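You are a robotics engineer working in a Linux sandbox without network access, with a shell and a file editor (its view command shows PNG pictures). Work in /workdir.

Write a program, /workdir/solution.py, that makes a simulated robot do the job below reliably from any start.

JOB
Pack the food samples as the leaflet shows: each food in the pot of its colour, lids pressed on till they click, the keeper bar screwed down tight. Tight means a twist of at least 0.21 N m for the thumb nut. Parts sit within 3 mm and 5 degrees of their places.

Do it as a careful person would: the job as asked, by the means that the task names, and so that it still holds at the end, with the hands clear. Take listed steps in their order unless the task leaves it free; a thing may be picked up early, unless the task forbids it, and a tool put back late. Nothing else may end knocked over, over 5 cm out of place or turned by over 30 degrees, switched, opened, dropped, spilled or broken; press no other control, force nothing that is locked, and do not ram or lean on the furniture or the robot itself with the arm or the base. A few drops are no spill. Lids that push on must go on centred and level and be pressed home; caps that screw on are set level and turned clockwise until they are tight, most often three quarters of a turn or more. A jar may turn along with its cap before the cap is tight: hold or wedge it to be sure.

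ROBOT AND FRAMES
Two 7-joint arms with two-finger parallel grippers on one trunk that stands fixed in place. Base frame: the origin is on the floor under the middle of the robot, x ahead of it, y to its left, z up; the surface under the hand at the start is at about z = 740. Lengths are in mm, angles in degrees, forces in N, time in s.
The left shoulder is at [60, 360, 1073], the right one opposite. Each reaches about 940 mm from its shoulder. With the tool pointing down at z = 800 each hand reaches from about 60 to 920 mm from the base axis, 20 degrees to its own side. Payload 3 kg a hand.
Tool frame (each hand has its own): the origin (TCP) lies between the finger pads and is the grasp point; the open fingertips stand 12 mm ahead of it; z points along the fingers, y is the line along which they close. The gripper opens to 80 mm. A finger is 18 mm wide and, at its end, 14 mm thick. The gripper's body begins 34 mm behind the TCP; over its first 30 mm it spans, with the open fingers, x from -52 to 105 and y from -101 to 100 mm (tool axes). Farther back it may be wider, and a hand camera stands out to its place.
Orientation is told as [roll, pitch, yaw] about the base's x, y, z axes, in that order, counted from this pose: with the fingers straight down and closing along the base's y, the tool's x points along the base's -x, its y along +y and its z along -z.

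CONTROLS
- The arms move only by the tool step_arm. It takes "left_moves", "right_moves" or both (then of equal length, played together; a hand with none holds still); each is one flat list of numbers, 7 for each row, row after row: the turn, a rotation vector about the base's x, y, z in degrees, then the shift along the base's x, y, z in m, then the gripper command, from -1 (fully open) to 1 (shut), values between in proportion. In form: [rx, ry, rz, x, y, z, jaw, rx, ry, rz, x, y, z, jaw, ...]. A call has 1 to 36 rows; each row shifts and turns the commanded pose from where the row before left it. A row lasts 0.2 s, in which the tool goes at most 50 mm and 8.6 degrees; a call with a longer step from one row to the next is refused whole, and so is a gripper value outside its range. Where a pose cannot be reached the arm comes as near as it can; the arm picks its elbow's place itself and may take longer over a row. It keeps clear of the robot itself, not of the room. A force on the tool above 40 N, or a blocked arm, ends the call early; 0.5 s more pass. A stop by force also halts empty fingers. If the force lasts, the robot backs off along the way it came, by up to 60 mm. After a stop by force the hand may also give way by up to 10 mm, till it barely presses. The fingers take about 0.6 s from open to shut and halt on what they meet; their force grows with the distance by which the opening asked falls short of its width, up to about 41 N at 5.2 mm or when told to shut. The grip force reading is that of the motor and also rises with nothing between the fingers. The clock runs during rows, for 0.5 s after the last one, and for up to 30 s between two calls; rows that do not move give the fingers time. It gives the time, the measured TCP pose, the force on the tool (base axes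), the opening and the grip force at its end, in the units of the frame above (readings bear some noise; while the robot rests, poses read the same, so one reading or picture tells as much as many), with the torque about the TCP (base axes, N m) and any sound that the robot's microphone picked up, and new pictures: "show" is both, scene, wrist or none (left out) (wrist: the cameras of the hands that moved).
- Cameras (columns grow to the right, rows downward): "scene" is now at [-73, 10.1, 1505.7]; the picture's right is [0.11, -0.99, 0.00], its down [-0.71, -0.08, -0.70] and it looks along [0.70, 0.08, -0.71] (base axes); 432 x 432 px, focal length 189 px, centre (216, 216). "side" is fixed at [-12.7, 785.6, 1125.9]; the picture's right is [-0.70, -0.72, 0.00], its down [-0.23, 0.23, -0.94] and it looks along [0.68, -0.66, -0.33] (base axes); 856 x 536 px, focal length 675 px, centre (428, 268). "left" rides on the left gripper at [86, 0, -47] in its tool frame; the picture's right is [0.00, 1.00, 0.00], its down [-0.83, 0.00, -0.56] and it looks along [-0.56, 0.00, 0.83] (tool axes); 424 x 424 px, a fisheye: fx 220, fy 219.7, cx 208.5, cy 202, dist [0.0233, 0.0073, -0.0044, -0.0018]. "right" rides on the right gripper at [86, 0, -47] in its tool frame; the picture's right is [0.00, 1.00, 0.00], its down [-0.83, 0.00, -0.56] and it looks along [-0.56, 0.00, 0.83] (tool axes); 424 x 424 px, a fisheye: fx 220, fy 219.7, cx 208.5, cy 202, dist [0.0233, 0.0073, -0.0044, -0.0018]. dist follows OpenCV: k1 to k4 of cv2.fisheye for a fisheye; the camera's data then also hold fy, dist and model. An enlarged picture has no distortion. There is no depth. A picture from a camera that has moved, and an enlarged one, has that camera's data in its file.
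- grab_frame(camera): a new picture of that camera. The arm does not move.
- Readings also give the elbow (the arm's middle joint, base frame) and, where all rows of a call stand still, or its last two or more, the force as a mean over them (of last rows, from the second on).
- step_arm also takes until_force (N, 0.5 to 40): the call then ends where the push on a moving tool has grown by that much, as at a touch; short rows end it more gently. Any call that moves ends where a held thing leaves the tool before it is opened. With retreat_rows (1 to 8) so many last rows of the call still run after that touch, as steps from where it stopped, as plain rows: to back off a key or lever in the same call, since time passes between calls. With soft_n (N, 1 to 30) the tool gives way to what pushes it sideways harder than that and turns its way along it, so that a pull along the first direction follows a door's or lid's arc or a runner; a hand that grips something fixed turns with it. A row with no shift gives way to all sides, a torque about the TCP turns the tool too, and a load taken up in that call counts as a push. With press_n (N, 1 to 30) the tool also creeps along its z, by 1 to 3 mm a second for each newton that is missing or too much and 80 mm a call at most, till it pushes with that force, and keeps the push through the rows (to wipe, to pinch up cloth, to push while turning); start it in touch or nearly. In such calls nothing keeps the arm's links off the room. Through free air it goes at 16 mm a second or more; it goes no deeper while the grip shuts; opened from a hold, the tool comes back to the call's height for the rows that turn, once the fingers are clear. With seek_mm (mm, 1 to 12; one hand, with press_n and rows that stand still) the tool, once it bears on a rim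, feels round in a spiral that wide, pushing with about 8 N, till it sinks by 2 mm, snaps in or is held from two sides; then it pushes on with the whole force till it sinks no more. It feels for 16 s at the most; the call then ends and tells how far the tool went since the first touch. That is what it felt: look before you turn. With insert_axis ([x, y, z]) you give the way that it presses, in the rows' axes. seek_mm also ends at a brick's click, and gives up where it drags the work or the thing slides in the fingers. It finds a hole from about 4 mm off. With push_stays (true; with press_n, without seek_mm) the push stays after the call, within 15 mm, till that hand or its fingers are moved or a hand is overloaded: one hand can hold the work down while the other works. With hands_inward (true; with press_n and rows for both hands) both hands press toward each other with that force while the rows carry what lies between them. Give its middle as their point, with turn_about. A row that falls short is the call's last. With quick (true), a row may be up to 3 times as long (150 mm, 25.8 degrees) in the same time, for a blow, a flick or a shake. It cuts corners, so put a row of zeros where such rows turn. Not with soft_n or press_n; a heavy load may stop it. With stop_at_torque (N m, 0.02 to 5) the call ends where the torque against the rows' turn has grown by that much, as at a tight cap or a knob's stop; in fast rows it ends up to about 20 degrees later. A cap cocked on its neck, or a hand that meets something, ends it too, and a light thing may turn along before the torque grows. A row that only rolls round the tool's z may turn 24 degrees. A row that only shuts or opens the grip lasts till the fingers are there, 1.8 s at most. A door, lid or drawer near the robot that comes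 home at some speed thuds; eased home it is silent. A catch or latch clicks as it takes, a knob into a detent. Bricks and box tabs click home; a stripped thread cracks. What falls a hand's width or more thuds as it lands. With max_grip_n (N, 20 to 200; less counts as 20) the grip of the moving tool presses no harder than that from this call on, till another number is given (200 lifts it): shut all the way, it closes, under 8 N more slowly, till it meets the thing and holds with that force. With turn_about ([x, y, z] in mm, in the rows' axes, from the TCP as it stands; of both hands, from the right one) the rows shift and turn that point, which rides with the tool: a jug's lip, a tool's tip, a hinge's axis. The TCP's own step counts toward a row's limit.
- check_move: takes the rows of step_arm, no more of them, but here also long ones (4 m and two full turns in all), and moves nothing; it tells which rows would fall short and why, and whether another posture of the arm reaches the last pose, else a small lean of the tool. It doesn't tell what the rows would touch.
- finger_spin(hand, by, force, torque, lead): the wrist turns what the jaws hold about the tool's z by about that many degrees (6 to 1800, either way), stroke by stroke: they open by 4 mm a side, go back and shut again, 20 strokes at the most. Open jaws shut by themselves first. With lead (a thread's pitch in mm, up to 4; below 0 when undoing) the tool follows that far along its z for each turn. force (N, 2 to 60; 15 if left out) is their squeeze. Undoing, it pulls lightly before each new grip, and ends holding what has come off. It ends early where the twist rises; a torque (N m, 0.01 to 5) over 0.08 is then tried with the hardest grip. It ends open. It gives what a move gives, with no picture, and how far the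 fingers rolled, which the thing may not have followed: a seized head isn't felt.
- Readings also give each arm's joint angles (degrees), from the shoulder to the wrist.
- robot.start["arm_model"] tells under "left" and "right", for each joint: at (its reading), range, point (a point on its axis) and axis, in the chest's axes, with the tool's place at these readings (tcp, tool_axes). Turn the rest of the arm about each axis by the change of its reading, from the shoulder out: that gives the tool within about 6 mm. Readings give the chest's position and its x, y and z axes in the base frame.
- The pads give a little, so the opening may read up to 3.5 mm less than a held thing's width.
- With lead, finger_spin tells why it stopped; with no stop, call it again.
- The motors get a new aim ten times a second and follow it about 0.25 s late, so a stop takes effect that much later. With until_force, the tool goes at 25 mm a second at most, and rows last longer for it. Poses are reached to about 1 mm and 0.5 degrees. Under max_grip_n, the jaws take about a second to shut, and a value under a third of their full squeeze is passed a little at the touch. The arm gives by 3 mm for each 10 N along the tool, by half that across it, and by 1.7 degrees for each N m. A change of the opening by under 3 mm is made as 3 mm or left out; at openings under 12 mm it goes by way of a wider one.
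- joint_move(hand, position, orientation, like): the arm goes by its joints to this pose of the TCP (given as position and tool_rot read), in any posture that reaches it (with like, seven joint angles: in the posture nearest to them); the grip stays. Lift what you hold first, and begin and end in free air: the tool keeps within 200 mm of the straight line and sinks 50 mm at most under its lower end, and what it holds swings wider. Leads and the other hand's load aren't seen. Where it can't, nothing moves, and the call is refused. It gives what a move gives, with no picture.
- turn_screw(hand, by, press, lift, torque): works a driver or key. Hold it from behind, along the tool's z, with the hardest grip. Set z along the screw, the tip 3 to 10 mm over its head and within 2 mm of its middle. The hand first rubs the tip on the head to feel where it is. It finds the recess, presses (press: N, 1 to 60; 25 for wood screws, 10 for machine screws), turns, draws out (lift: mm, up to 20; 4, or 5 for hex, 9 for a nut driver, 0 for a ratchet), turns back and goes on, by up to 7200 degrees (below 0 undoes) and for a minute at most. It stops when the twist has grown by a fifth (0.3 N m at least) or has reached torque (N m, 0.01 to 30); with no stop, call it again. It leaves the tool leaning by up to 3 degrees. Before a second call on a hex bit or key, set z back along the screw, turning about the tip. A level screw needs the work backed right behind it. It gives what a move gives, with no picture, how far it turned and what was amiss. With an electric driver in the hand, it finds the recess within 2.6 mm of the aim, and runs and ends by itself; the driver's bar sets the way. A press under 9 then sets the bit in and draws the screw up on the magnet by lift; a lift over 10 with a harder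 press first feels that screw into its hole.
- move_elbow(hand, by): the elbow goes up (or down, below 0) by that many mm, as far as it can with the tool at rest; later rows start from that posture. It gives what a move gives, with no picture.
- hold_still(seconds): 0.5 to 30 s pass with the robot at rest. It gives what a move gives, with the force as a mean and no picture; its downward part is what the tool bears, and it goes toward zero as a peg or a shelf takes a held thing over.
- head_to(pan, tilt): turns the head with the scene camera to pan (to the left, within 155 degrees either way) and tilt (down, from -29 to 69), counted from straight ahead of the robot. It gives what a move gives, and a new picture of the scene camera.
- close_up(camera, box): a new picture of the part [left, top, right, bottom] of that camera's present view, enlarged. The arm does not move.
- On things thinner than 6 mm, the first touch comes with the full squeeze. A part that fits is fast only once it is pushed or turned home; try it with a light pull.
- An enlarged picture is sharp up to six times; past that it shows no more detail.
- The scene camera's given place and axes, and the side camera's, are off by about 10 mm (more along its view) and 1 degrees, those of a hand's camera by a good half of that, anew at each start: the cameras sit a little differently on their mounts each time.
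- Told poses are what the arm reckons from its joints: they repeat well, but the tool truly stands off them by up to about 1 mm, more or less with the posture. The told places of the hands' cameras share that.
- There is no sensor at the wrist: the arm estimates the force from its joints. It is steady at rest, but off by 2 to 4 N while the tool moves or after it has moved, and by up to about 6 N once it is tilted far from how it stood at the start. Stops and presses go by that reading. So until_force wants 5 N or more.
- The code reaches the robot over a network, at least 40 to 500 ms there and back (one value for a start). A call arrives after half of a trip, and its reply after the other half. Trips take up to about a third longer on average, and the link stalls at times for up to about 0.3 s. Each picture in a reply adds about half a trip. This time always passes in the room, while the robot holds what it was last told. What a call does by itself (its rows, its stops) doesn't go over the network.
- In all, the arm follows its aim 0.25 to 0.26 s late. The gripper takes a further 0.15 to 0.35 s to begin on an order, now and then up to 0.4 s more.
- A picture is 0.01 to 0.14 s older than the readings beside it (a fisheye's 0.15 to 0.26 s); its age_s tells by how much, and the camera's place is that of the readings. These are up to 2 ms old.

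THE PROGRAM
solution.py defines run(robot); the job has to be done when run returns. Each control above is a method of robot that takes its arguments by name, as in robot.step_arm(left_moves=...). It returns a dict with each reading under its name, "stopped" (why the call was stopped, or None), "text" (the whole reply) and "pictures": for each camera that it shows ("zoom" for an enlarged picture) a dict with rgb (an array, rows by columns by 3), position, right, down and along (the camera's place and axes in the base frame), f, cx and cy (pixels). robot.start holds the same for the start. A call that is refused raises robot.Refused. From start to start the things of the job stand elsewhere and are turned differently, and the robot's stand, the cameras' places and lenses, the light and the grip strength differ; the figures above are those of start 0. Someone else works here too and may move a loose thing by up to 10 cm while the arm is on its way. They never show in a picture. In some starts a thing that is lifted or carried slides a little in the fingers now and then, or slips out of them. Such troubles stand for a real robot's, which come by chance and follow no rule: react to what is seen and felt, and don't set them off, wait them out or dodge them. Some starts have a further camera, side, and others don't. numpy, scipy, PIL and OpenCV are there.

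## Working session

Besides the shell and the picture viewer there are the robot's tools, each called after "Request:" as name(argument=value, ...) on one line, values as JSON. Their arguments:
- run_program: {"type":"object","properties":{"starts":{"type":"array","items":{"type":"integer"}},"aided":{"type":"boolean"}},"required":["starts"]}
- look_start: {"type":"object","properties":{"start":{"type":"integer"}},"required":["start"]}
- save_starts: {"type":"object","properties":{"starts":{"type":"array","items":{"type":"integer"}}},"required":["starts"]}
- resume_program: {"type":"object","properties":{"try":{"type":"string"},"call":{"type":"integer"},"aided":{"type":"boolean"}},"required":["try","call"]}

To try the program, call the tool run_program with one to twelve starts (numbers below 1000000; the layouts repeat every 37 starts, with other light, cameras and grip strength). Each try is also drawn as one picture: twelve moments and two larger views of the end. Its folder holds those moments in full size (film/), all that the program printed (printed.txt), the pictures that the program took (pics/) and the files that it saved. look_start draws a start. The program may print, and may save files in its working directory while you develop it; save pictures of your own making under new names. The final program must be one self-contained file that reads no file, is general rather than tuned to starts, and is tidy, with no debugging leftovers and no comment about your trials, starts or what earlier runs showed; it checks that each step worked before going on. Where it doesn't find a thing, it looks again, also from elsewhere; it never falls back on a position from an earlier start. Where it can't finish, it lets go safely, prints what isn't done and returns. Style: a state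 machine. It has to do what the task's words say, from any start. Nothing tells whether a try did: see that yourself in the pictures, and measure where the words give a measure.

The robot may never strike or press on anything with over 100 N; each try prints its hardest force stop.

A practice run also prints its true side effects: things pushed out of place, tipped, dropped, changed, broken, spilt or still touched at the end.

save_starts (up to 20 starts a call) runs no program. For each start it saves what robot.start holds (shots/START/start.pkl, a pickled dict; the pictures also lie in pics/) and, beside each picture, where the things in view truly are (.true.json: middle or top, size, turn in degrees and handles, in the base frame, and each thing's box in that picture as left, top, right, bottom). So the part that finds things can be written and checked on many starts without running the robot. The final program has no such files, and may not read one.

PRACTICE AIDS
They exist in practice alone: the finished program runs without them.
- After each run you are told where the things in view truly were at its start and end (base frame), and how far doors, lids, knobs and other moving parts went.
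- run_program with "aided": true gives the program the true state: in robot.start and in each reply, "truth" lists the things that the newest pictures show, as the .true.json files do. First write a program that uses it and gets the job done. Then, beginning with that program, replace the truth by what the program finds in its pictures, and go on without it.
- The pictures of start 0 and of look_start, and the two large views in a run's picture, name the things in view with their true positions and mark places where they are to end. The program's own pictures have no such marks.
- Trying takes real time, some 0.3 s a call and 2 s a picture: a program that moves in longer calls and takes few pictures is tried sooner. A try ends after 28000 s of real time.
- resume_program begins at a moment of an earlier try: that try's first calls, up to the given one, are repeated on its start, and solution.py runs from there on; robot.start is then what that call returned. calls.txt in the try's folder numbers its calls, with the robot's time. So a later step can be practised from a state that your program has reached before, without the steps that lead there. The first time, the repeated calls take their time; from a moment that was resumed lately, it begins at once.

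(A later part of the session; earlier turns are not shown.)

```bash
cd /workdir && ls && wc -l src/* && grep -n "def \|^class " src/e_bench.py
```

```text
ba0.pkl
ba0.py
ba1.py
build.py
cal1.pkl
cal12.pkl
cal20.pkl
cal24.pkl
cal25.pkl
cal34.pkl
cal5.pkl
cal8.pkl
col0.py
dev_collect.py
dev_wrap.py
e1.py
e10.py
e2.py
e3.py
e4.py
e5.py
e6.py
e7.py
e8.py
e9.py
ed.py
far.pkl
far2.pkl
final.py
final_v1.py
lf0.py
lf1.py
lf2.py
lib0.py
lib1.py
main.py
meas.py
mont.py
off.py
pics
pots.pkl
runs
sg1.pkl
sg12.pkl
sg20.pkl
sg24.pkl
sg25.pkl
sg34.pkl
sg5.pkl
sg8.pkl
shots
solution.py
src
src_v1
src_v2
src_v3
src_v4
src_v5
src_v6
src_v7
src_v8
src_v9
start0
t1.py
t10.py
t11.py
t11bar.txt
t11bar2.txt
t12.py
t13.py
t2.py
t20.py
t21.py
t22.py
t23.py
t24.py
t25.py
t26.py
t27.py
t28.py
t29.py
t3.py
t30.py
t31.py
t32.py
t33.py
t34.py
t35.py
t36.py
t37.py
t38.py
t39.py
t4.py
t40.py
t41.py
t42.py
t43.py
t44.py
t45.py
t5.py
t6.py
t60.py
t61.py
t62.py
t63.py
t64.py
t65.py
t66.py
t67.py
t68.py
t69.py
t7.py
t8.py
t9.py
tr.py
truth.py
v.png
v2.png
vis0.py
x1.py
x10.py
x11.py
x12.py
x13.py
x14.py
x15.py
x2.py
x3.py
x4.py
x5.py
x6.py
x7.py
x8.py
x9.py
xdrop.py
   104 src/a_head.py
   215 src/b_arm.py
   141 src/c_view.py
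   202 src/d_shapes.py
   592 src/e_bench.py
   319 src/f_plan.py
   651 src/g_job.py
  2224 total
8:def leaflet_point(up, across):
18:class Map:
21:    def __init__(self, xs, ys, step):
24:    def points(self, z):
27:    def sample(self, view, z, farthest=720):
32:    def mean(self, layer, radius, region, yaw=0.0):
40:    def peaks(self, response, count, least, spacing):
49:    def rectangles(self, inside, around, length, width, yaws, count=1, least=0.0):
51:        def depth(x, y):
70:def table_colour(views):
79:def bare_table(views):
89:def label_match(view, carrier):
99:def fit_empty_carrier(view, guess, reach):
105:def find_carrier(views):
120:def find_leaflet(views, bare, covered):
122:    def plate(x, y):
125:    def margin(x, y):
142:def within(frame, points, length, width):
147:def solid(shape):
160:def seen_through(view, points, mouth, radius):
166:def hollowness(view, end):
173:class Part:
185:    def shape(self):
189:    def tints(self):
196:    def postures(self):
202:    def upset(self):
207:    def slanting(self):
212:    def radius(self):
216:    def height(self):
220:    def roughness(self):
224:    def track(self, view, guess, reach, turns=(0.0,)):
239:    def track_in_hand(self, view, held, enough):
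255:class Bench:
258:    def __init__(self, shoulders):
270:    def find_furniture(self, views):
274:    def find_tray(self, views):
283:    def loaded_carrier(self, view, frame):
287:        def uncovered(edges):
298:    def fit_carrier(self, view, reach, swing, blur):
308:    def locate_carrier(self, view):
323:    def filled(view, pot):
335:    def floors(self, part, point):
346:    def find_spots(self, views):
348:        def depth(mask):
361:    def open_to_arms(self, point):
367:    def likeness(view, part, frame):
398:    def measure(self, view, part, guess, reach):
404:    def make_out(self, views, part):
422:    def candidates(area, part, mask, seen):
434:    def sighting(self, view, part, point, yaws, floors):
446:    def sightings(self, view, parts, lost):
477:    def blobs(self, views, part, spot):
497:    def find_askew(self, views, part, spot, least):
502:        def fit(pitch, middle, yaws, reach, blur):
508:        def refined(rough):
527:    def update(self, views, lost=None):
540:        def stays(part):
543:        def gone(part):
546:        def credible(sighting, part):
573:    def obstacles(self, *without):
```

```bash
cd /workdir && cat src/a_head.py && sed -n 140,592p src/e_bench.py
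```

```text
"""Pack the food samples as the leaflet shows.

Order of work: six pots into the carrier, each food into the pot of its colour, six lids,
the keeper bar, the thumb nut.  Lengths are in mm, angles in degrees, forces in N.
"""
from collections import namedtuple
from contextlib import suppress
from dataclasses import dataclass, field, replace
from enum import Enum, auto
from functools import cached_property, lru_cache
from itertools import islice, product

import cv2
import numpy as np
from scipy.optimize import least_squares
from scipy.spatial.transform import Rotation

TABLE = 740.0
UP = np.array([0.0, 0.0, 1.0])


class Trouble(Exception):
    """A step did not work out; the job recovers and tries it again."""


# ---------------------------------------------------------------- geometry

def turn(yaw, pitch=0.0):
    """Rotation by pitch about y, then by yaw about z."""
    a, b = np.radians([yaw, pitch])
    ca, sa, cb, sb = np.cos(a), np.sin(a), np.cos(b), np.sin(b)
    return np.array([[ca * cb, -sa, ca * sb], [sa * cb, ca, sa * sb], [-sb, 0.0, cb]])


def wrap(angle, period=360.0):
    return (angle + period / 2) % period - period / 2


def unit(vectors):
    return vectors / np.maximum(np.linalg.norm(vectors, axis=-1, keepdims=True), 1e-9)


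def apart(a, b):
    """Horizontal distance."""
    return float(np.hypot(a[0] - b[0], a[1] - b[1]))


def lattice(*axes):
    return np.stack(np.meshgrid(*axes, indexing="ij"), -1).reshape(-1, len(axes)).astype(float)


def spread(reach, step):
    count = int(round(reach / step))
    return np.arange(-count, count + 1) * step


def ring(radius, z, count=32, centre=(0.0, 0.0)):
    a = (np.arange(count) + 0.5) * 2 * np.pi / count
    return np.stack([centre[0] + radius * np.cos(a), centre[1] + radius * np.sin(a),
                     np.full(count, float(z))], 1)


def ring_edge(radius, z, count=32, centre=(0.0, 0.0)):
    """Rows of (point, tangent) along a level circle."""
    points = ring(radius, z, count, centre)
    return np.hstack([points, np.cross(UP, points - [*centre, z]) / radius])


def line_edge(a, b, count):
    """Rows of (point, tangent) along a straight edge."""
    a, b = np.array(a, float), np.array(b, float)
    share = (np.arange(count)[:, None] + 0.5) / count
    return np.hstack([a + share * (b - a), np.tile(unit(b - a), (count, 1))])


@dataclass(frozen=True, eq=False)
class Frame:
    """A place and its axes."""
    p: np.ndarray
    axes: np.ndarray

    @staticmethod
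    def at(x, y, z, yaw=0.0, pitch=0.0):
        return Frame(np.array([x, y, z], float), turn(yaw, pitch))

    @property
    def yaw(self):
        return float(np.degrees(np.arctan2(-self.axes[0, 1], self.axes[1, 1])))

    def out(self, points):
        return np.asarray(points, float) @ self.axes.T + self.p

    def into(self, points):
        return (np.asarray(points, float) - self.p) @ self.axes

    def moved(self, shift):
        return Frame(self.p + shift, self.axes)

    def __matmul__(self, inner):
        return Frame(self.out(inner.p), self.axes @ inner.axes)

    def inverse(self):
        return Frame(-self.p @ self.axes, self.axes.T)



def within(frame, points, length, width):
    local = frame.into(points)
    return (np.abs(local[..., 0]) < length / 2) & (np.abs(local[..., 1]) < width / 2)


def solid(shape):
    """Points over a part's sides and top, to test the hand's clearance against."""
    length, width, height = shape.size[0], shape.size[1], shape.hull[:, 2].max()
    if shape is BAR:
        return shape.hull
    if shape.pitch == 90:
        return np.vstack([shape.hull, shape.hull * [0, 1, 1]])
    radius = max(length, width) / 2 * (1.25 if shape.period == 90 else 1.0)
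    height += 1.8 * (shape is POT)
    levels = np.arange(height, 2, -13)
    return np.vstack([ring(radius, z, int(radius)) for z in levels] + [ring(radius / 2, height, 8)])


def seen_through(view, points, mouth, radius):
    """Which of these points show through a level, round mouth above them."""
    crossing = points + (view.eye.p - points) * ((mouth[2] - points[:, 2:]) / (view.eye.p[2] - points[:, 2:]))
    return np.linalg.norm(crossing - mouth, axis=1) < radius


def hollowness(view, end):
    """How much darker a pot's end is within its rim: 0 for its base, 1 for its mouth."""
    (inside, _), (rim, _) = view.colours(end.out(POT.skin * [1, 1, 0])), view.colours(end.out(ring(23.1, 0)))
    return float(np.clip(2.5 * (np.median(rim.max(1)) / max(np.median(inside, 0).max(), 1.0) - 1.15), 0, 1))


@dataclass(eq=False)
class Part:
    name: str
    kind: str                   # pot, food, lid, bar or nut
    form: Shape                 # as it stands upright
    colour: str
    frame: Frame = None         # None while it is not known where it is
    pitch: int = 0              # how far it is tipped over
    seen_from: float = np.inf   # distance of the camera that gave the frame
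    seated: bool = False
    strayed: bool = False       # it has been out of sight, and may have fallen

    @property
    def shape(self):
        return tipped(self.form, self.pitch)

    @property
    def tints(self):
        if self.kind == "pot" and self.pitch % 90:
            return [self.colour, f"rim {self.colour}", f"inside {self.colour}"]
        hollow = self.shape is POT or self.kind == "lid" and self.pitch
        return [f"inside {self.colour}" if hollow else self.colour]

    @property
    def postures(self):
        """The ways in which it may come to rest after a fall."""
        count = {"pot": 3, "lid": 3, "food": 1 if self.form.period else 2}.get(self.kind, 1)
        return [replace(self, pitch=pitch) for pitch in (0, 90, 180)[:count]]

    @property
    def upset(self):
        """Whether it has to be set upright before it can be used."""
        return self.kind != "food" and self.pitch != 0

    @property
    def slanting(self):
        """Whether it leans on something."""
        return 0 < self.pitch < 180 and abs(self.pitch - 90) > 20

    @property
    def radius(self):
        return self.shape.size[1] / 2

    @property
    def height(self):
        return self.shape.hull[:, 2].max()

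    @property
    def roughness(self):
        """By how many pixels its outline may miss that of its shape."""
        return 1.3 if self.kind == "food" else 0.8

    def track(self, view, guess, reach, turns=(0.0,)):
        """Fit it near the guess by its edges alone."""
        pixel = np.linalg.norm(guess.p + self.height * UP - view.eye.p) / view.focal[0]
        shape, agree = self.shape, self.roughness * max(1.0, 0.7 / pixel)
        fit = refine(view, shape, search(view, shape, guess, reach, turns), (5, 5, 0, 0, 0, 8 * bool(shape.period)),
                     agree=agree)
        if shape is BAR and self.strayed and not self.seated and 0.2 < fit.support < 0.8:
            for slope in spread(24, 6):         # it may have fallen with one end on something
                rough = Frame.at(*guess.p, fit.frame.yaw, slope)
                rough = search(view, BAR, rough, reach + 4, (-2, 0, 2), (-6, 0, 6), blur=1.5)
                askew = refine(view, BAR, rough, (5, 5, 4, 5, 5, 8), (4, 2.5, 1.5), agree)
                if askew.support > max(fit.support + 0.05, 0.75) and askew.frame.p[2] > TABLE + 3:
                    fit = askew
        return fit

    def track_in_hand(self, view, held, enough):
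        """Fit it in the tool frame, near where it was held: it may have slid or swung between the pads."""
        best = None
        for x, z, pitch in sorted(lattice([0, -4, 4], [0, 3, 6, 9], [0, -7, 7]), key=lambda v: np.abs(v).sum()):
            fit = refine(view, self.shape, view.tool @ Frame.at(x, 0, z, 0, pitch) @ held,
                         (3, 0.3, 3, 0, 3, 0), agree=1.2)
            best = fit if best is None or fit.support > best.support else best
            if best.support >= enough:
                break
        return best._replace(frame=view.tool.inverse() @ best.frame)


Sighting = namedtuple("Sighting", "score name pitch frame distance")
Reading = namedtuple("Reading", "score pitch frame")


class Bench:
    """Where everything is, as far as the cameras have shown."""

    def __init__(self, shoulders):
        self.shoulders = shoulders
        self.carrier = self.leaflet = self.tray = self.stand = None
        self.spots = []         # places on the table top, each with how far it is known to reach round them
        self.pots = {c: Part(f"{c} pot", "pot", POT, c) for c in WELLS}
        self.foods = {c: Part(name, "food", shape, "rice" if c == "white" else c)
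                      for c, (name, shape) in FOODS.items()}
        self.lids = [Part("lid", "lid", LID, "blue") for _ in WELLS]
        self.bar = Part("keeper bar", "bar", BAR, "white")
        self.nut = Part("thumb nut", "nut", NUT, "brass")
        self.parts = [*self.pots.values(), *self.foods.values(), *self.lids, self.bar, self.nut]

    def find_furniture(self, views):
        self.leaflet = find_leaflet(views, *bare_table(views)) or self.leaflet
        self.find_tray(views)

    def find_tray(self, views):
        bare, covered = bare_table(views)
        points = WORK_AREA.points(TABLE)
        other = within(self.carrier, points, *CARRIER_SIZE)
        if self.leaflet:
            other |= within(self.leaflet @ Frame.at(250, 0, 0), points, 500, LEAFLET_WIDTH + 60)
        for _, x, y, yaw in WORK_AREA.rectangles(covered & ~other, bare, *TRAY_SIZE[:2], range(0, 180, 3), 1, 0.75):
            self.tray = Frame.at(x, y, TABLE, yaw)

    def loaded_carrier(self, view, frame):
        """The carrier's shape, with the edges of it and of its load that show were it at this frame."""
        eye, covered, marks = frame.into(view.eye.p), np.zeros_like(view.clear), []

        def uncovered(edges):
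            return edges[view.read(covered, view.project(frame.out(edges[:, :3])), cv2.INTER_NEAREST) == 0]

        load = [(part, self.carrier.inverse() @ part.frame) for part in self.parts
                if part.seated and part.kind != "food"]
        for part, seat in sorted(load, key=lambda entry: (-round(entry[1].p[2]), apart(entry[1].p, eye))):
            edges = part.shape.marks if part.kind == "pot" else part.shape.edges(seat.into(eye))
            marks.append(uncovered(np.hstack([seat.out(edges[:, :3]), edges[:, 3:] @ seat.axes.T])))
            view.paint(covered, (frame @ seat).out(part.shape.hull), 1)
        return replace(CARRIER, marks=np.vstack(marks + [uncovered(CARRIER.marks)]))

    def fit_carrier(self, view, reach, swing, blur):
        pixel = np.linalg.norm(self.carrier.out([0, 0, POT_RIM]) - view.eye.p) / view.focal[0]
        frame = search(view, self.loaded_carrier(view, self.carrier), self.carrier, reach,
                       spread(swing, blur), blur=blur)
        shape = self.loaded_carrier(view, frame)
        fit = refine(view, shape, search(view, shape, frame, 2 * blur, (-1, 0, 1)),
                     (5, 5, 0, 0, 0, 3), (3, 1.5, 1.5), agree=np.clip(0.8 / pixel, 0.8, 1.3))
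        note("carrier", reach, fit.frame.p - self.carrier.p, fit.frame.yaw - self.carrier.yaw, fit.support, fit.count)
        return fit if fit.count > 60 else fit._replace(support=0.0)

    def locate_carrier(self, view):
        """Measure the carrier anew, also if it has been moved; its load goes along.  False if it is not seen."""
        fit = self.fit_carrier(view, 4, 1, 1.5)
        if fit.support < 0.55:
            fit = max(self.fit_carrier(view, 24, 6, 1.5), self.fit_carrier(view, 112, 36, 3.0),
                      key=lambda wider: wider.support)
        if fit.support < 0.55:
            return False
        for part in self.parts:
            if part.seated:
                part.frame = fit.frame @ (self.carrier.inverse() @ part.frame)
        self.carrier = fit.frame
        return True

    @staticmethod
    def filled(view, pot):
        """Whether something brighter than its wall lies in the pot; None if the view does not tell."""
        floor = pot.frame.out(np.vstack([ring(radius, 25, 12) for radius in (4, 8, 12)]))
        (inside, seen), (wall, _), (rim, _) = (
            view.colours(points) for points in (floor, pot.frame.out(POT.skin), pot.frame.out(ring(23.1, 45))))
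        seen &= seen_through(view, floor, pot.frame.out([0, 0, 45]), 19.5)
        if seen.sum() < 5:
            return None
        contrast = np.percentile(inside[seen].max(1), 70) - np.percentile(wall.max(1), 25)
        note("filled", pot.name, contrast / np.median(rim.max(1)), seen.sum())
        return bool(contrast > 0.16 * np.median(rim.max(1)))

    def floors(self, part, point):
        """Heights of what a loose part may rest on at this place."""
        if part.kind == "bar":
            heights = (BAR_RESTS, 0, CARRIER_TOP) if point[2] < TABLE + BAR_SEAT else (BAR_SEAT, PIN_TOP, STUD_TOP)
            return [TABLE + height for height in heights[:2 + part.strayed]]
        if within(self.carrier, point, *CARRIER_SIZE):
            return [TABLE + CARRIER_TOP, TABLE + WELL_FLOOR]
        if self.tray and within(self.tray, point, TRAY_SIZE[0] - 16, TRAY_SIZE[1] - 16):
            return [TABLE + TRAY_FLOOR]
        return [TABLE]

    def find_spots(self, views):
        """Note where there is table top: among the things, and where it shows beside or behind them."""
        def depth(mask):
            return cv2.distanceTransform(np.pad(mask, 1).astype(np.uint8), cv2.DIST_L2, 5)[1:-1, 1:-1] * WORK_AREA.step

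        things = np.array([part.frame.p for part in self.parts if part.frame] + [self.carrier.p])
        points = WORK_AREA.points(TABLE)
        corners = ((things - points[0, 0])[:, 1::-1] / WORK_AREA.step).astype(np.int32)
        among = cv2.fillConvexPoly(np.zeros(points.shape[:2], np.uint8), cv2.convexHull(corners), 1)
        outside = cv2.distanceTransform(1 - among, cv2.DIST_L2, 5) * WORK_AREA.step
        shown = bare_table(views)[0] & (outside < 300) & (points[..., 0] > things[:, 0].min())
        margins = depth((outside < 30) | shown)
        self.spots = [(spot, margin) for spot, margin in zip(points[::8, ::8].reshape(-1, 3), margins[::8, ::8].ravel())
                      if margin > 30 and self.open_to_arms(spot)]

    def open_to_arms(self, point):
        """Whether a part could lie here: within reach, and not behind the leaflet."""
        hidden = self.leaflet and within(self.leaflet @ Frame.at(400, 0, 0), point, 800, LEAFLET_WIDTH)
        return not hidden and min(apart(point, shoulder) for shoulder in self.shoulders) < 930

    @staticmethod
    def likeness(view, part, frame):
        """How well the colours in and round the part's outline suit it, from 0 to 1."""
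        shape, distance = part.shape, np.linalg.norm(frame.p - view.eye.p)
        rgb, seen = view.colours(frame.out(shape.skin))
        if seen.mean() < 0.4:
            return 0.0
        share, own = tinted(rgb, *part.tints)[seen].mean(), np.median(rgb[seen], 0)
        if shape is POT:
            rim, _ = view.colours(frame.out(ring(23.1, 45)))
            share = max(share, (distance < 260) * tinted(rim, f"rim {part.colour}").mean() * 0.8)
            return share * hollowness(view, frame.moved(45 * UP))
        if part.kind == "pot":
            facing = unit(frame.into(view.eye.p) - shape.middle) @ shape.axis
            end = frame @ Frame.at(*(shape.middle + np.sign(facing) * 22 * shape.axis), 0, part.pitch)
            wrong = abs((facing > 0) - hollowness(view, end))
            plain = np.clip(2.5 * abs(facing) - 0.5, 0, 1)
            share = min(1.4 * share, 1.0) * (1 - 0.7 * (plain * wrong + (1 - plain) * 0.4))
        if part.kind == "lid" and part.pitch in (0, 180) and distance < 340:
            points = frame.out(ring(18.3, 2.2 if part.pitch else 12.2))
            window, seen = view.colours(points)
            seen &= seen_through(view, points, frame.out([0, 0, 13]), 23.5)
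            share *= np.clip(1.1 - 2.5 * (tinted(window, "inside blue") & seen).mean(), 0, 1)
        if part.kind == "nut":
            hole, _ = view.colours(frame.out([[0, 0, 15.0]]))
            share *= 1.0 if hole.max() < 0.85 * own.max() else 0.3
        _, points, _ = edges_of(view, replace(shape, marks=NO_EDGES, under=NO_EDGES), frame)
        rgb, seen = view.colours(points + 6 * unit(points - frame.out(shape.middle)) * [1, 1, 0.5])
        pale = part.tints[0] in ("white", "rice")
        same = np.linalg.norm(rgb - own, axis=1) < 16 if pale else tinted(rgb, *part.tints)
        return share * np.clip(1.25 - 2 * (same & seen).mean(), 0, 1)

    def measure(self, view, part, guess, reach):
        """The part's frame near the guess, and how sure that is, from 0 to 1."""
        swing, step = {"food": (min(part.shape.period / 2, 90), 9), "bar": (4, 2)}.get(part.kind, (27, 9))
        fit = part.track(view, guess, reach, spread(swing * bool(part.shape.period), step))
        return fit.frame, float(fit.support * self.likeness(view, part, fit.frame))

    def make_out(self, views, part):
        """Settle how a part lies that has been found again: only its true posture suits all the views at once.

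        Returns how well that one does.
        """
        views, readings = [view for view in views if view.shows(part.frame.out(part.shape.hull))], []
        for posture in part.postures if views else ():
            shape = posture.shape
            rough, _ = best_backed(views, shape, part.frame, 14, spread(90 * bool(shape.period), 10), blur=1.5)
            for half_turn in (0, 180)[:1 + bool(shape.period)]:
                frame, backing = best_backed(views, shape, rough, 2.5, half_turn + spread(6 * bool(shape.period), 2))
                likeness = np.mean([self.likeness(view, posture, frame) for view in views])
                readings.append((backing ** 2 * likeness * (0.8 if posture.pitch else 1.0), posture.pitch, frame))
        note("make out", part.name, len(views), *[f"{p}:{f.p.round()} y{f.yaw:.0f} {s:.3f}" for s, p, f in readings])
        score, part.pitch, part.frame = max(readings + [(0.06, 0, None)], key=lambda reading: reading[0])
        return score

    @staticmethod
    def candidates(area, part, mask, seen):
        """Places (x, y, yaws) at which the mask of the part's colour has about its size."""
        if part.kind == "bar":
            return [(x, y, [yaw]) for _, x, y, yaw in
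                    area.rectangles(mask, seen & ~mask, 220, 54, range(0, 180, 6), 2, 0.75)]
        rolling = part.upset and part.pitch == 90
        inner, outer = (0, 20) if rolling else {"pot": (0, 20), "lid": (20, 28)}.get(part.kind, (0, 12))
        response = (area.mean(mask, outer, lambda x, y: (np.hypot(x, y) >= inner) & (np.hypot(x, y) < outer))
                    - area.mean(mask, outer + 24, lambda x, y: np.abs(np.hypot(x, y) - outer - 17) < 6) * 0.8)
        yaws = range(0, 360, 45) if rolling else [0]
        return [(x, y, yaws) for x, y, _ in area.peaks(response, 10, 0.3, 2.4 * outer)]

    def sighting(self, view, part, point, yaws, floors):
        """The best fit of the part on the ray through this point of its colour."""
        level = part.height / 2 if part.kind == "food" or part.pitch else part.height
        ray, fits = point - view.eye.p, []
        for floor in floors:
            x, y, _ = point + ray * (floor + level - point[2]) / ray[2]
            fits += [self.measure(view, part, Frame.at(x, y, floor, yaw), 11) for yaw in yaws]
        frame, score = max(fits, key=lambda fit: fit[1])
        if part.kind == "food":     # most likely it stands upright on its tray
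            score *= (1.0 if frame.p[2] == TABLE + TRAY_FLOOR else 0.7) * (0.8 if part.pitch else 1.0)
        return Sighting(score, part.name, part.pitch, frame, np.linalg.norm(frame.p - view.eye.p))

    def sightings(self, view, parts, lost):
        """Every place in this view that looks like one of these parts.  The lost one may have fallen."""
        x, y, z = view.eye.p
        farthest = min(2.2 * (z - TABLE), 560)
        area = Map((x - farthest, x + farthest), (y - farthest, y + farthest), 3.0)
        explained, found = np.zeros_like(view.clear), []
        if self.leaflet:
            view.paint(explained, self.leaflet.out(LEAFLET.hull), 1)
        for part in self.parts:
            if part.seated:
                view.paint(explained, part.frame.out(part.shape.hull), 1)
        sought = list({part.name: part for part in sorted(parts, key=lambda part: part.strayed)}.values())
        sought += lost.postures[1:] if lost else []
        levels = [("pot", 45), ("lid", 11), ("bar", 20), ("nut", 12), ("food", 17)]
        for kind, level in levels + [("bar", STUD_TOP)] * (lost is self.bar):
            rgb, seen = area.sample(view, TABLE + level, farthest)
            if level < BAR_SEAT:
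                seen &= view.read(explained, view.project(area.points(TABLE + level)), cv2.INTER_NEAREST) == 0
            for part in (part for part in sought if part.kind == kind):
                for u, v, yaws in self.candidates(area, part, seen & tinted(rgb, *part.tints), seen):
                    point, missed = np.array([u, v, TABLE + level]), lost and part.name == lost.name
                    if not self.open_to_arms(point) or (
                            not missed and within(self.carrier, point, *np.add(CARRIER_SIZE, part.radius))):
                        continue
                    sighting = self.sighting(view, part, point, yaws, self.floors(part, point))
                    if sighting.score > 0.25:
                        found.append(sighting)
                    if sighting.score > 0.55 and kind != "food":
                        view.paint(explained, sighting.frame.out(part.shape.hull), 1)
        return found

    def blobs(self, views, part, spot):
        """Points round the spot that all these views show amid the part's colour, the deepest in it first."""
        heights = np.arange(8, STUD_TOP, 4)
        points = lattice(spread(140, 4), spread(140, 4), heights).reshape(-1, len(heights), 3) + [*spot[:2], TABLE]
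        depth = np.zeros(points.shape[:2])
        for view in views:
            mask = tinted(view.smooth, *replace(part, pitch=45).tints) * view.clear
            for other in self.parts:
                if other.frame and other.colour == part.colour and other is not part:
                    view.paint(mask, other.frame.out(other.shape.hull), 0)
            outlines, _ = cv2.findContours(cv2.medianBlur(mask, 3), cv2.RETR_EXTERNAL, cv2.CHAIN_APPROX_SIMPLE)
            for outline in outlines:
                cv2.fillConvexPoly(mask, cv2.convexHull(outline), 1)
            depth += np.sqrt(view.read(cv2.distanceTransform(mask, cv2.DIST_L2, 3), view.project(points)))
        while depth.max() > 4:
            middle = points.reshape(-1, 3)[depth.argmax()]
            depth[np.linalg.norm((points - middle)[..., :2], axis=2) < 35] = 0
            if self.open_to_arms(middle):
                yield middle

    def find_askew(self, views, part, spot, least):
        """Look for a round part at any tilt and height: it may have fallen onto or against something.

        least: the score that a reading has to beat.
        """
        def fit(pitch, middle, yaws, reach, blur):
            shape = tipped(part.form, pitch)
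            frame, backing = best_backed(showing, shape, Frame.at(*(middle - shape.middle)), reach,
                                         yaws if shape.period else [0], spread(reach, reach / 3), blur)
            return Reading(backing, pitch, frame)

        def refined(rough):
            middle = rough.frame.out(tipped(part.form, rough.pitch).middle)
            fine = max((fit(pitch, middle, rough.frame.yaw + spread(12, 4), 3, 1.0)
                        for pitch in pitches if abs(pitch - rough.pitch) < 10), key=lambda reading: reading.score)
            likeness = np.mean([self.likeness(view, replace(part, pitch=fine.pitch), fine.frame) for view in showing])
            return fine._replace(score=fine.score ** 2 * likeness)

        pitches = range(0, 91 if part.kind == "nut" else 181, 3)
        for blob in islice(self.blobs(views, part, spot), 3):
            showing = [view for view in views if view.shows(blob + ring(part.radius, 0))]
            if len(showing) > 1:
                rough = sorted((fit(pitch, blob, range(0, 360, 15), 12, 2.0) for pitch in pitches[::5]),
                               key=lambda reading: -reading.score)
                best = max(map(refined, rough[:4]), key=lambda reading: reading.score)
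                note("askew", blob, len(showing), best.pitch, best.frame.p, best.frame.yaw, best.score)
                if best.score > least:
                    _, part.pitch, part.frame = best
                    return

    def update(self, views, lost=None):
        """Take up where these views show the loose parts to be."""
        loose, groups = [part for part in self.parts if not part.seated and not part.pitch], []
        for sighting in sorted((s for view in views for s in self.sightings(view, loose, lost)),
                               key=lambda s: -s.score):
            group = next((g for g in groups if (g[0].name, g[0].pitch) == (sighting.name, sighting.pitch)
                          and apart(g[0].frame.p, sighting.frame.p) < 14), None)
            groups.append([sighting]) if group is None else group.append(sighting)
        ranked = sorted((max(group, key=lambda s: s.score / (1 if s.pitch else s.distance))._replace(
            score=group[0].score + 0.2 * sum(s.score for s in group[1:])) for group in groups), key=lambda s: -s.score)
        if lost:
            note("lost", lost.name, *[f"{s.pitch}:{s.frame.p.round()} y{s.frame.yaw:.0f} {s.score:.2f}" for s in ranked if s.name == lost.name][:5])

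        def stays(part):
            return [s for s in ranked if s.name == part.name and apart(s.frame.p, part.frame.p) < 20]

        def gone(part):
            return not stays(part) and any(view.shows(part.frame.out(part.shape.hull)) for view in views)

        def credible(sighting, part):
            if part.frame:
                return sighting.score > 0.6
            if lost and part.name == lost.name:
                return sighting.score > 0.5
            return sighting.score > 0.5 * bool(lost or len(views) == 1) and (
                part.kind != "food" or sighting.frame.p[2] == TABLE + TRAY_FLOOR)

        unknown = sorted((part for part in loose if part.frame is None), key=lambda part: part is not lost)
        moved = [part for part in loose if part.frame is not None and gone(part)]
        for part in loose:
            if part.frame is not None and stays(part) and stays(part)[0].score > 0.45:
                best = stays(part)[0]
                if best.distance < part.seen_from or apart(best.frame.p, part.frame.p) > 8:
                    part.frame, part.seen_from = best.frame, best.distance
        for sighting in ranked:
            part = next((p for p in moved + unknown if p.name == sighting.name and credible(sighting, p)), None)
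            if part and not any(
                    apart(other.frame.p, sighting.frame.p) < 0.8 * (other.radius + part.radius)
                    and sighting.frame.p[2] < TABLE + POT_RIM
                    for other in self.parts if other.frame is not None and other not in moved):
                part.frame, part.pitch, part.seen_from = sighting.frame, sighting.pitch, sighting.distance
                (moved if part in moved else unknown).remove(part)
        untouched = self.bar.frame and not all(lid.seated for lid in self.lids)
        if untouched and self.bar.frame.p[2] == TABLE + BAR_RESTS:      # the bar hides its stand
            self.stand = self.bar.frame

    def obstacles(self, *without):
        """Points over everything that stands on the table, but for these parts."""
        posts = [lattice([x], [0], np.arange(top, CARRIER_TOP, -6)) + ring(4, 0, 6)[:, None]
                 for x, top in ((-41, PIN_TOP), (0, STUD_TOP), (41, PIN_TOP))]
        clouds = [self.carrier.out(post.reshape(-1, 3)) for post in posts]
        clouds.append(self.carrier.out(lattice(spread(125, 12.5), spread(94, 11.75), [CARRIER_TOP])))
        if self.leaflet:
            face = leaflet_point(*lattice(np.arange(0, LEAFLET_HEIGHT + 25, 13), spread(LEAFLET_WIDTH / 2 + 7, 15.5)).T)
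            stand = lattice(np.arange(20, 170, 20), [-LEAFLET_WIDTH / 2 - 7, LEAFLET_WIDTH / 2 + 7], [6])
            clouds.append(self.leaflet.out(np.vstack([face, stand]) - [7, 0, 0]))
        if self.tray:
            rim = lattice(spread(TRAY_SIZE[0] / 2, 11.9), spread(TRAY_SIZE[1] / 2, 11.28), [TRAY_SIZE[2]])
            clouds.append(self.tray.out(rim[(np.abs(rim[:, :2]) > np.array(TRAY_SIZE[:2]) / 2 - 3).any(1)]))
        if self.stand:
            clouds.append(self.stand.out(np.vstack([lattice([-76, -66, 66, 76], spread(30, 10), [0]),
                                                    lattice(spread(60, 15), [-8, 8], [-8])])))
        clouds += [part.frame.out(solid(part.shape)) for part in self.parts
                   if part.frame is not None and part not in without]
        return np.vstack(clouds)
```

```bash
cd /workdir && sed -n 1,330p src/g_job.py
```

```text
# ---------------------------------------------------------------- the job

class State(Enum):
    SURVEY = auto()
    CALIBRATE = auto()
    CHOOSE = auto()
    SEARCH = auto()
    APPROACH = auto()
    GRASP = auto()
    CARRY = auto()
    SET_DOWN = auto()
    SEAT = auto()
    PRESS = auto()
    CHECK = auto()
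    PRESS_AGAIN = auto()
    SPIN = auto()
    TIGHTEN = auto()
    INSPECT = auto()
    RECOVER = auto()
    GIVE_UP = auto()
    DONE = auto()


Step = namedtuple("Step", "kind colour")
STEPS = ([Step(kind, colour) for kind in ("pot", "food", "lid") for colour in WELLS]
         + [Step("bar", None), Step("nut", None)])
SURVEY_SPOTS = {"right": ((690, -200), (430, -250)), "left": ((430, 130), (690, 130), (690, 470), (430, 470))}
SEARCH_SPOTS = lattice([430, 630, 830], [-400, -150, 100, 350, 600], [TABLE])
CALIBRATION_VIEWS = ((0, 0), (60, -10), (-60, -10), (0, -25), (0, 20))      # swing, lean
SEATS = {"pot": WELL_FLOOR, "food": POT_RIM - 7.5, "lid": LID_SEAT, "bar": BAR_SEAT, "nut": BAR_SEAT + 10}
NEAR = 28.0             # the last look is taken from this far behind a grasp
SHIFTS = [(0.0, 0.0, 0.0)] + [(x, y, 0.0) for x, y, _ in np.vstack([ring(1.2, 0, 6), ring(2.4, 0, 12)])]
TWISTS = [(0.0, 0.0, angle) for angle in (0, 1.2, -1.2, 2.4, -2.4, 3.6, -3.6)]
RIMS = {"pot": [(CARRIER_TOP, SHIFTS)], "lid": [(POT_RIM, SHIFTS)], "nut": [(STUD_TOP, SHIFTS)],
        "bar": [(STUD_TOP, SHIFTS), (PIN_TOP, TWISTS)]}
THREAD_LEAD = 1.25
TIGHT, FIRM, HARDEST = 0.3, 0.46, 0.6      # twists of the nut, in N m
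MOST_SETBACKS = 8       # in one step


class Job:
    """The state machine: each state is the method of its name, and returns the next state."""

    def __init__(self, robot):
        self.robot = robot
        self.arms = [Arm(robot, side) for side in ("right", "left")]
        self.bench = Bench([arm.shoulder for arm in self.arms])
        self.planner = Planner(self.bench, self.arms)
        self.todo = list(STEPS)
        self.views = []
        self.part = self.plan = None
        self.last_places = []   # where the part may be, if it is out of sight
        self.held = None        # the part's frame in the tool's, while it is in the jaws
        self.first_fit = None   # how it showed there before it was lifted
        self.grip_gap = 0.0
        self.loose_lids = []    # seated lids that have not been heard to click
        self.failed_state = None
        self.setbacks = self.attempts = 0

    def run(self, state=State.SURVEY):
        while state is not State.DONE:
            try:
                state = self.enter(state)
            except (Trouble, self.robot.Refused) as trouble:
                print(f"{state.name.lower()}: {trouble}")
                self.setbacks, self.failed_state = self.setbacks + 1, state
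                state = State.RECOVER if self.setbacks <= MOST_SETBACKS else State.GIVE_UP

    def enter(self, state):
        return getattr(self, state.name.lower())()

    # ------------------------------------------------------------ helpers

    @property
    def arm(self):
        return self.plan.arm

    @property
    def seat_frame(self):
        kind, colour = self.todo[0]
        return self.bench.carrier @ Frame.at(*WELLS.get(colour, (0, 0)), SEATS[kind])

    @property
    def beneath(self):
        """The parts that the present one is put on."""
        bench, (kind, colour) = self.bench, self.todo[0]
        return {"pot": [], "bar": bench.lids, "nut": [bench.bar]}.get(kind, [bench.pots.get(colour)])

    @property
    def foot(self):
        """Height of the held part's foot above the table."""
        return self.arm.tool.out(self.held.p)[2] - TABLE

    @property
    def holding(self):
        return (self.held is not None and self.arm.squeeze > 0.9
                and abs(self.arm.gap - self.grip_gap) < min(5, self.grip_gap / 2))

    def load(self, arm):
        return (self.part, self.held) if self.held and arm is self.arm else None

    def move(self, arm, goal):
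        arm.untwist()
        ways = self.planner.route(arm, goal, self.load(arm))
        if ways is None:
            raise Trouble(f"the {arm.side} arm finds no free way")
        arm.go(*ways)

    def park(self, arms):
        for arm in arms:
            if np.linalg.norm(arm.pose.p - arm.rest.p) > 10:
                self.move(arm, arm.rest)

    def travel(self, arm, goal):
        """Send this arm to the goal, once the other one is out of the way."""
        self.park(other for other in self.arms if other is not arm)
        self.move(arm, goal)

    def look(self, arm):
        """A picture in which what the hand carries is masked."""
        view = arm.look()
        if self.load(arm):
            view.hide((view.tool @ self.held).out(self.part.shape.hull))
        return view

    def views_of(self, point):
        """Pictures of this place, one after the other, from all sides that an arm can reach."""
        arms = [self.arm] if self.held else sorted(self.arms, key=lambda arm: apart(arm.pose.p, point))
        past_bar = 150.0 * (self.held is not None and self.part.kind == "bar")
        for swing, side in ((0, 1), (50, -1), (-50, 1)):
            for arm in arms:
                target = np.array([*point[:2], TABLE]) + side * past_bar * turn(arm.bearing(point) + swing)[:, 1]
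                pose = self.planner.vantage(arm, target, 210, swing, -10)
                if pose and apart(pose.p, target) < 120 and self.planner.route(arm, pose, self.load(arm)):
                    self.travel(arm, pose)
                    yield self.look(arm)
                    break

    def find_carrier_again(self):
        if not any(self.bench.locate_carrier(view) for view in self.views_of(self.bench.carrier.p)):
            raise Trouble("the carrier is not in sight")

    def sighted(self, view, frame, sure):
        """Take up a new measure of the part.  False if the planned grasp no longer suits it."""
        part = self.part
        note("sight", part.name, frame.p, frame.p - part.frame.p, frame.yaw, sure)
        if not sure:
            self.lose_sight(part.frame.p)
            self.bench.update([view])
            raise Trouble(f"the {part.name} is not where it was")
        part.frame, part.seen_from = frame, np.linalg.norm(frame.p - view.eye.p)
        plan = self.planner.follow(self.plan, part)
        self.plan = plan or self.plan
        return plan is not None

    def lose_sight(self, *places):
        self.last_places, self.held = list(places), None
        self.part.frame, self.part.pitch, self.part.strayed = None, 0, True

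    def take(self):
        """Shut the jaws round the part.  Returns a picture of that, and the part's frame in the tool's."""
        arm, part, pick = self.arm, self.part, self.plan.pick
        width = grip_width(part, part.frame, pick.yaw)
        if part.kind == "food":
            arm.pinch(2 * part.radius)
        else:
            arm.jaws(0, max_grip_n=GRIPS[part.kind].force)
        note("gripped", arm.gap, width, arm.squeeze, arm.tool.p - pick.p)
        if arm.squeeze < GENTLE or not min(width, 2 * part.radius) - 6 < arm.gap < width + 4:
            raise Trouble(f"the jaws do not hold the {part.name}")
        view = arm.look()
        yaw = part.frame.yaw if part.shape.period else pick.yaw
        skew = wrap(pick.yaw - yaw, 90)     # the closing jaws may have turned it by as much
        guess = part.frame @ Frame.at(0, 0, 0, yaw - part.frame.yaw)
        fit = part.track(view, guess, 3, np.linspace(0, skew, 1 + int(abs(skew) / 2)))
        held = view.tool.inverse() @ fit.frame
        if part.kind == "nut":              # the jaws hide much of it, and shift it only along their own line
            held = held.moved(0.7 * (view.tool.into(part.frame.p) - held.p) * [1, 0, 0])
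        note("held", held.p, fit.frame.p - part.frame.p, fit.frame.yaw - yaw, fit.support, fit.count)
        return view, held

    def take_by_wall(self):
        """Likewise for a pot's wall: the pot tips till it hangs along the fingers."""
        self.arm.jaws(0, max_grip_n=GRIPS["pot"].force)
        note("wall", self.arm.gap)
        if not 2 < self.arm.gap < 8:
            raise Trouble(f"the jaws do not hold the wall of the {self.part.name}")
        return self.arm.look(), Frame(np.array([0, np.copysign(23, self.plan.pick.cant), 42]), FINGERS_DOWN)

    def follow_slide(self, view):
        """Take up how the part has moved in the jaws since it was gripped."""
        first = self.first_fit
        fit = self.part.track_in_hand(view, first.frame, 0.8 * first.support)
        slide = fit.frame @ first.frame.inverse()
        shift = np.linalg.norm(slide.out(self.held.p) - self.held.p)
        swing = np.degrees(Rotation.from_matrix(slide.axes).magnitude())
        note("in hand", slide.out(self.held.p) - self.held.p, swing, first.support, fit.support, fit.count, self.arm.gap)
        if fit.support > 0.7 * first.support and (shift > 1.5 or swing > 2.5):
            self.held, self.first_fit = slide @ self.held, first._replace(frame=fit.frame)

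    def holding_pose(self, place, height, hop=(0.0, 0.0, 0.0)):
        """The pose in which the held part stands level over the place, its foot at this height."""
        point = np.array([place.p[0] + hop[0], place.p[1] + hop[1], TABLE + height])
        return level_pose(self.held, point, self.plan.place.yaw + hop[2])

    def aim(self, place):
        """Suit the planned placing to how the part really lies in the jaws."""
        yaw = self.planner.delivery(self.plan, self.part, self.held, place, [] if self.plan.stop else self.beneath)
        if yaw is None:
            raise Trouble(f"held like this, the {self.part.name} cannot be put in its place")
        self.plan = self.plan._replace(place=replace(self.plan.place, yaw=yaw))

    def find_way_in(self, place, rim, hops, offset):
        """Lower the part past a rim, trying small hops till it sinks.  Returns the offset that worked."""
        arm = self.arm
        for hop in hops:
            goal = self.holding_pose(place, rim + 2.5, offset + hop)
            if self.foot > rim + 12 and arm.feel(goal.raised(5)) or arm.settle(goal):
                raise Trouble(f"something is in the way of the {self.part.name}")
            met = arm.sink(7, 1.5, until_force=6)
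            if self.foot > rim - 3 and (not met or self.foot < rim - 1.5):
                arm.sink(6, 1.5, until_force=12 if met else 6)
            note("hop", np.array(hop), self.foot - rim, (arm.tool.p - goal.p)[:2], np.array(arm.reading("wrist_force")))
            if self.foot < rim - 2.5:
                return offset + hop
            arm.sink(-4, 4)
        raise Trouble(f"the {self.part.name} does not find its way in")

    def let_go(self, spare=RELEASE_SPARE + 1):
        arm = self.arm
        push = arm.reading("wrist_force")[2]
        if push > 6:
            arm.sink(-0.3 * (push - 2), 3.0)
        self.part.frame, self.part.seen_from = arm.tool @ self.held, np.inf
        self.held, wide = None, arm.gap + spare
        if self.part.upset:             # it settles between the jaws
            arm.jaws(arm.gap + 5)
            arm.call("hold_still", seconds=1.5)
        arm.jaws(wide)
        note("released", np.array(arm.reading("wrist_force")), arm.gap, arm.sounds)
        self.withdraw()

    def withdraw(self):
        self.arm.go(self.arm.pose.backed(12), stride=6)
        self.arm.go(self.arm.pose.backed(HOVER - 12), stride=30)

    def in_place(self, view):
        """Whether this view shows the present part where it belongs."""
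        bench, part = self.bench, self.part
        bench.locate_carrier(view)
        if part.kind == "food":
            return bench.filled(view, self.beneath[0])
        frame, score = bench.measure(view, replace(part, seated=True), self.seat_frame, 5)
        note("check", part.name, frame.p - self.seat_frame.p, score)
        return score > (0.3 if part.kind == "pot" else 0.5) and apart(frame.p, self.seat_frame.p) < 4

    def next_step(self):
        self.todo.pop(0)
        self.planner.failed, self.last_places = [], []
        self.setbacks = self.attempts = 0
        return State.CHOOSE

    def stroke(self, height):
        """Turn the nut a little, with a light push that keeps the carrier still.

        Returns the twist that it took, and whether the pads have slid on it.
        """
        arm = self.arm
        if arm.settle(Pose(np.array([*self.bench.carrier.p[:2], height]), arm.pose.yaw)):
            raise Trouble("something is in the way to the thumb nut")
        slack, twists = arm.twist, []
        arm.jaws(0, max_grip_n=200)
        if abs(arm.gap - self.grip_gap) > 4:
            raise Trouble("the jaws do not hold the thumb nut")
        gripped_at = arm.pose.p[2]
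        arm.sink(6, 3)
        while len(twists) < 10 and max(twists, default=slack) < slack + HARDEST:
            arm.send([np.array([0, 0, -2.5, 0, 0, 0])])
            twists.append(arm.twist)
        slid = gripped_at - arm.pose.p[2] > 1.4
        note("stroke", arm.pose.yaw, np.array(twists) - slack, gripped_at - arm.pose.p[2], arm.reading("wrist_force")[2], arm.sounds.count("pop"), arm.sounds.count("snap"))
        arm.jaws(44)
        twist = np.mean(sorted(twists)[-3:]) - (slack + arm.twist) / 2
        arm.sink(-6, 6)
        return twist, slid

    # ------------------------------------------------------------ states

    def survey(self):
        """Look over the table with both hands, balance their colours and find the carrier."""
        for arm in self.arms:
            arm.go(arm.pose.at_height(SURVEY_HEIGHT))
        self.views = []
        for arm in self.arms:
            views = []
            for x, y in SURVEY_SPOTS[arm.side]:
                arm.go(Pose(np.array([x, y, SURVEY_HEIGHT]), 12.0 * self.setbacks * (-1) ** self.setbacks))
                views.append(arm.look())
            arm.go(arm.rest)
            if arm.lens.gain is None:
                arm.lens.gain = TABLE_COLOUR / table_colour(views)
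            self.views += views
        for view in self.views:
            view.refresh()
        self.bench.carrier = find_carrier(self.views)
        if self.bench.carrier is None:
            raise Trouble("the carrier is not in sight")
        self.bench.find_furniture(self.views)
        return State.CALIBRATE

    def calibrate(self):
        """Learn how each camera sits on its hand from views of the carrier, then find the parts."""
        bench = self.bench
        for arm in self.arms:
            views, frames = [], []
            for swing, lean in CALIBRATION_VIEWS:
                pose = self.planner.vantage(arm, bench.carrier.out([0, 0, CARRIER_TOP]), 165, swing, lean)
                if pose:
                    self.travel(arm, pose)
                    view = arm.look()
                    fit = fit_empty_carrier(view, bench.carrier, 32)
                    note("calib view", swing, lean, fit.support, fit.count)
                    if fit.support > 0.5:
                        views.append(view)
                        frames.append(fit.frame)
            carrier, miss = calibrate(arm.lens, views, frames) if len(views) > 2 else (None, np.inf)
            note("calib", arm.side, miss, arm.lens.error, carrier and carrier.p, carrier and carrier.yaw)
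            if miss > 0.5:
```

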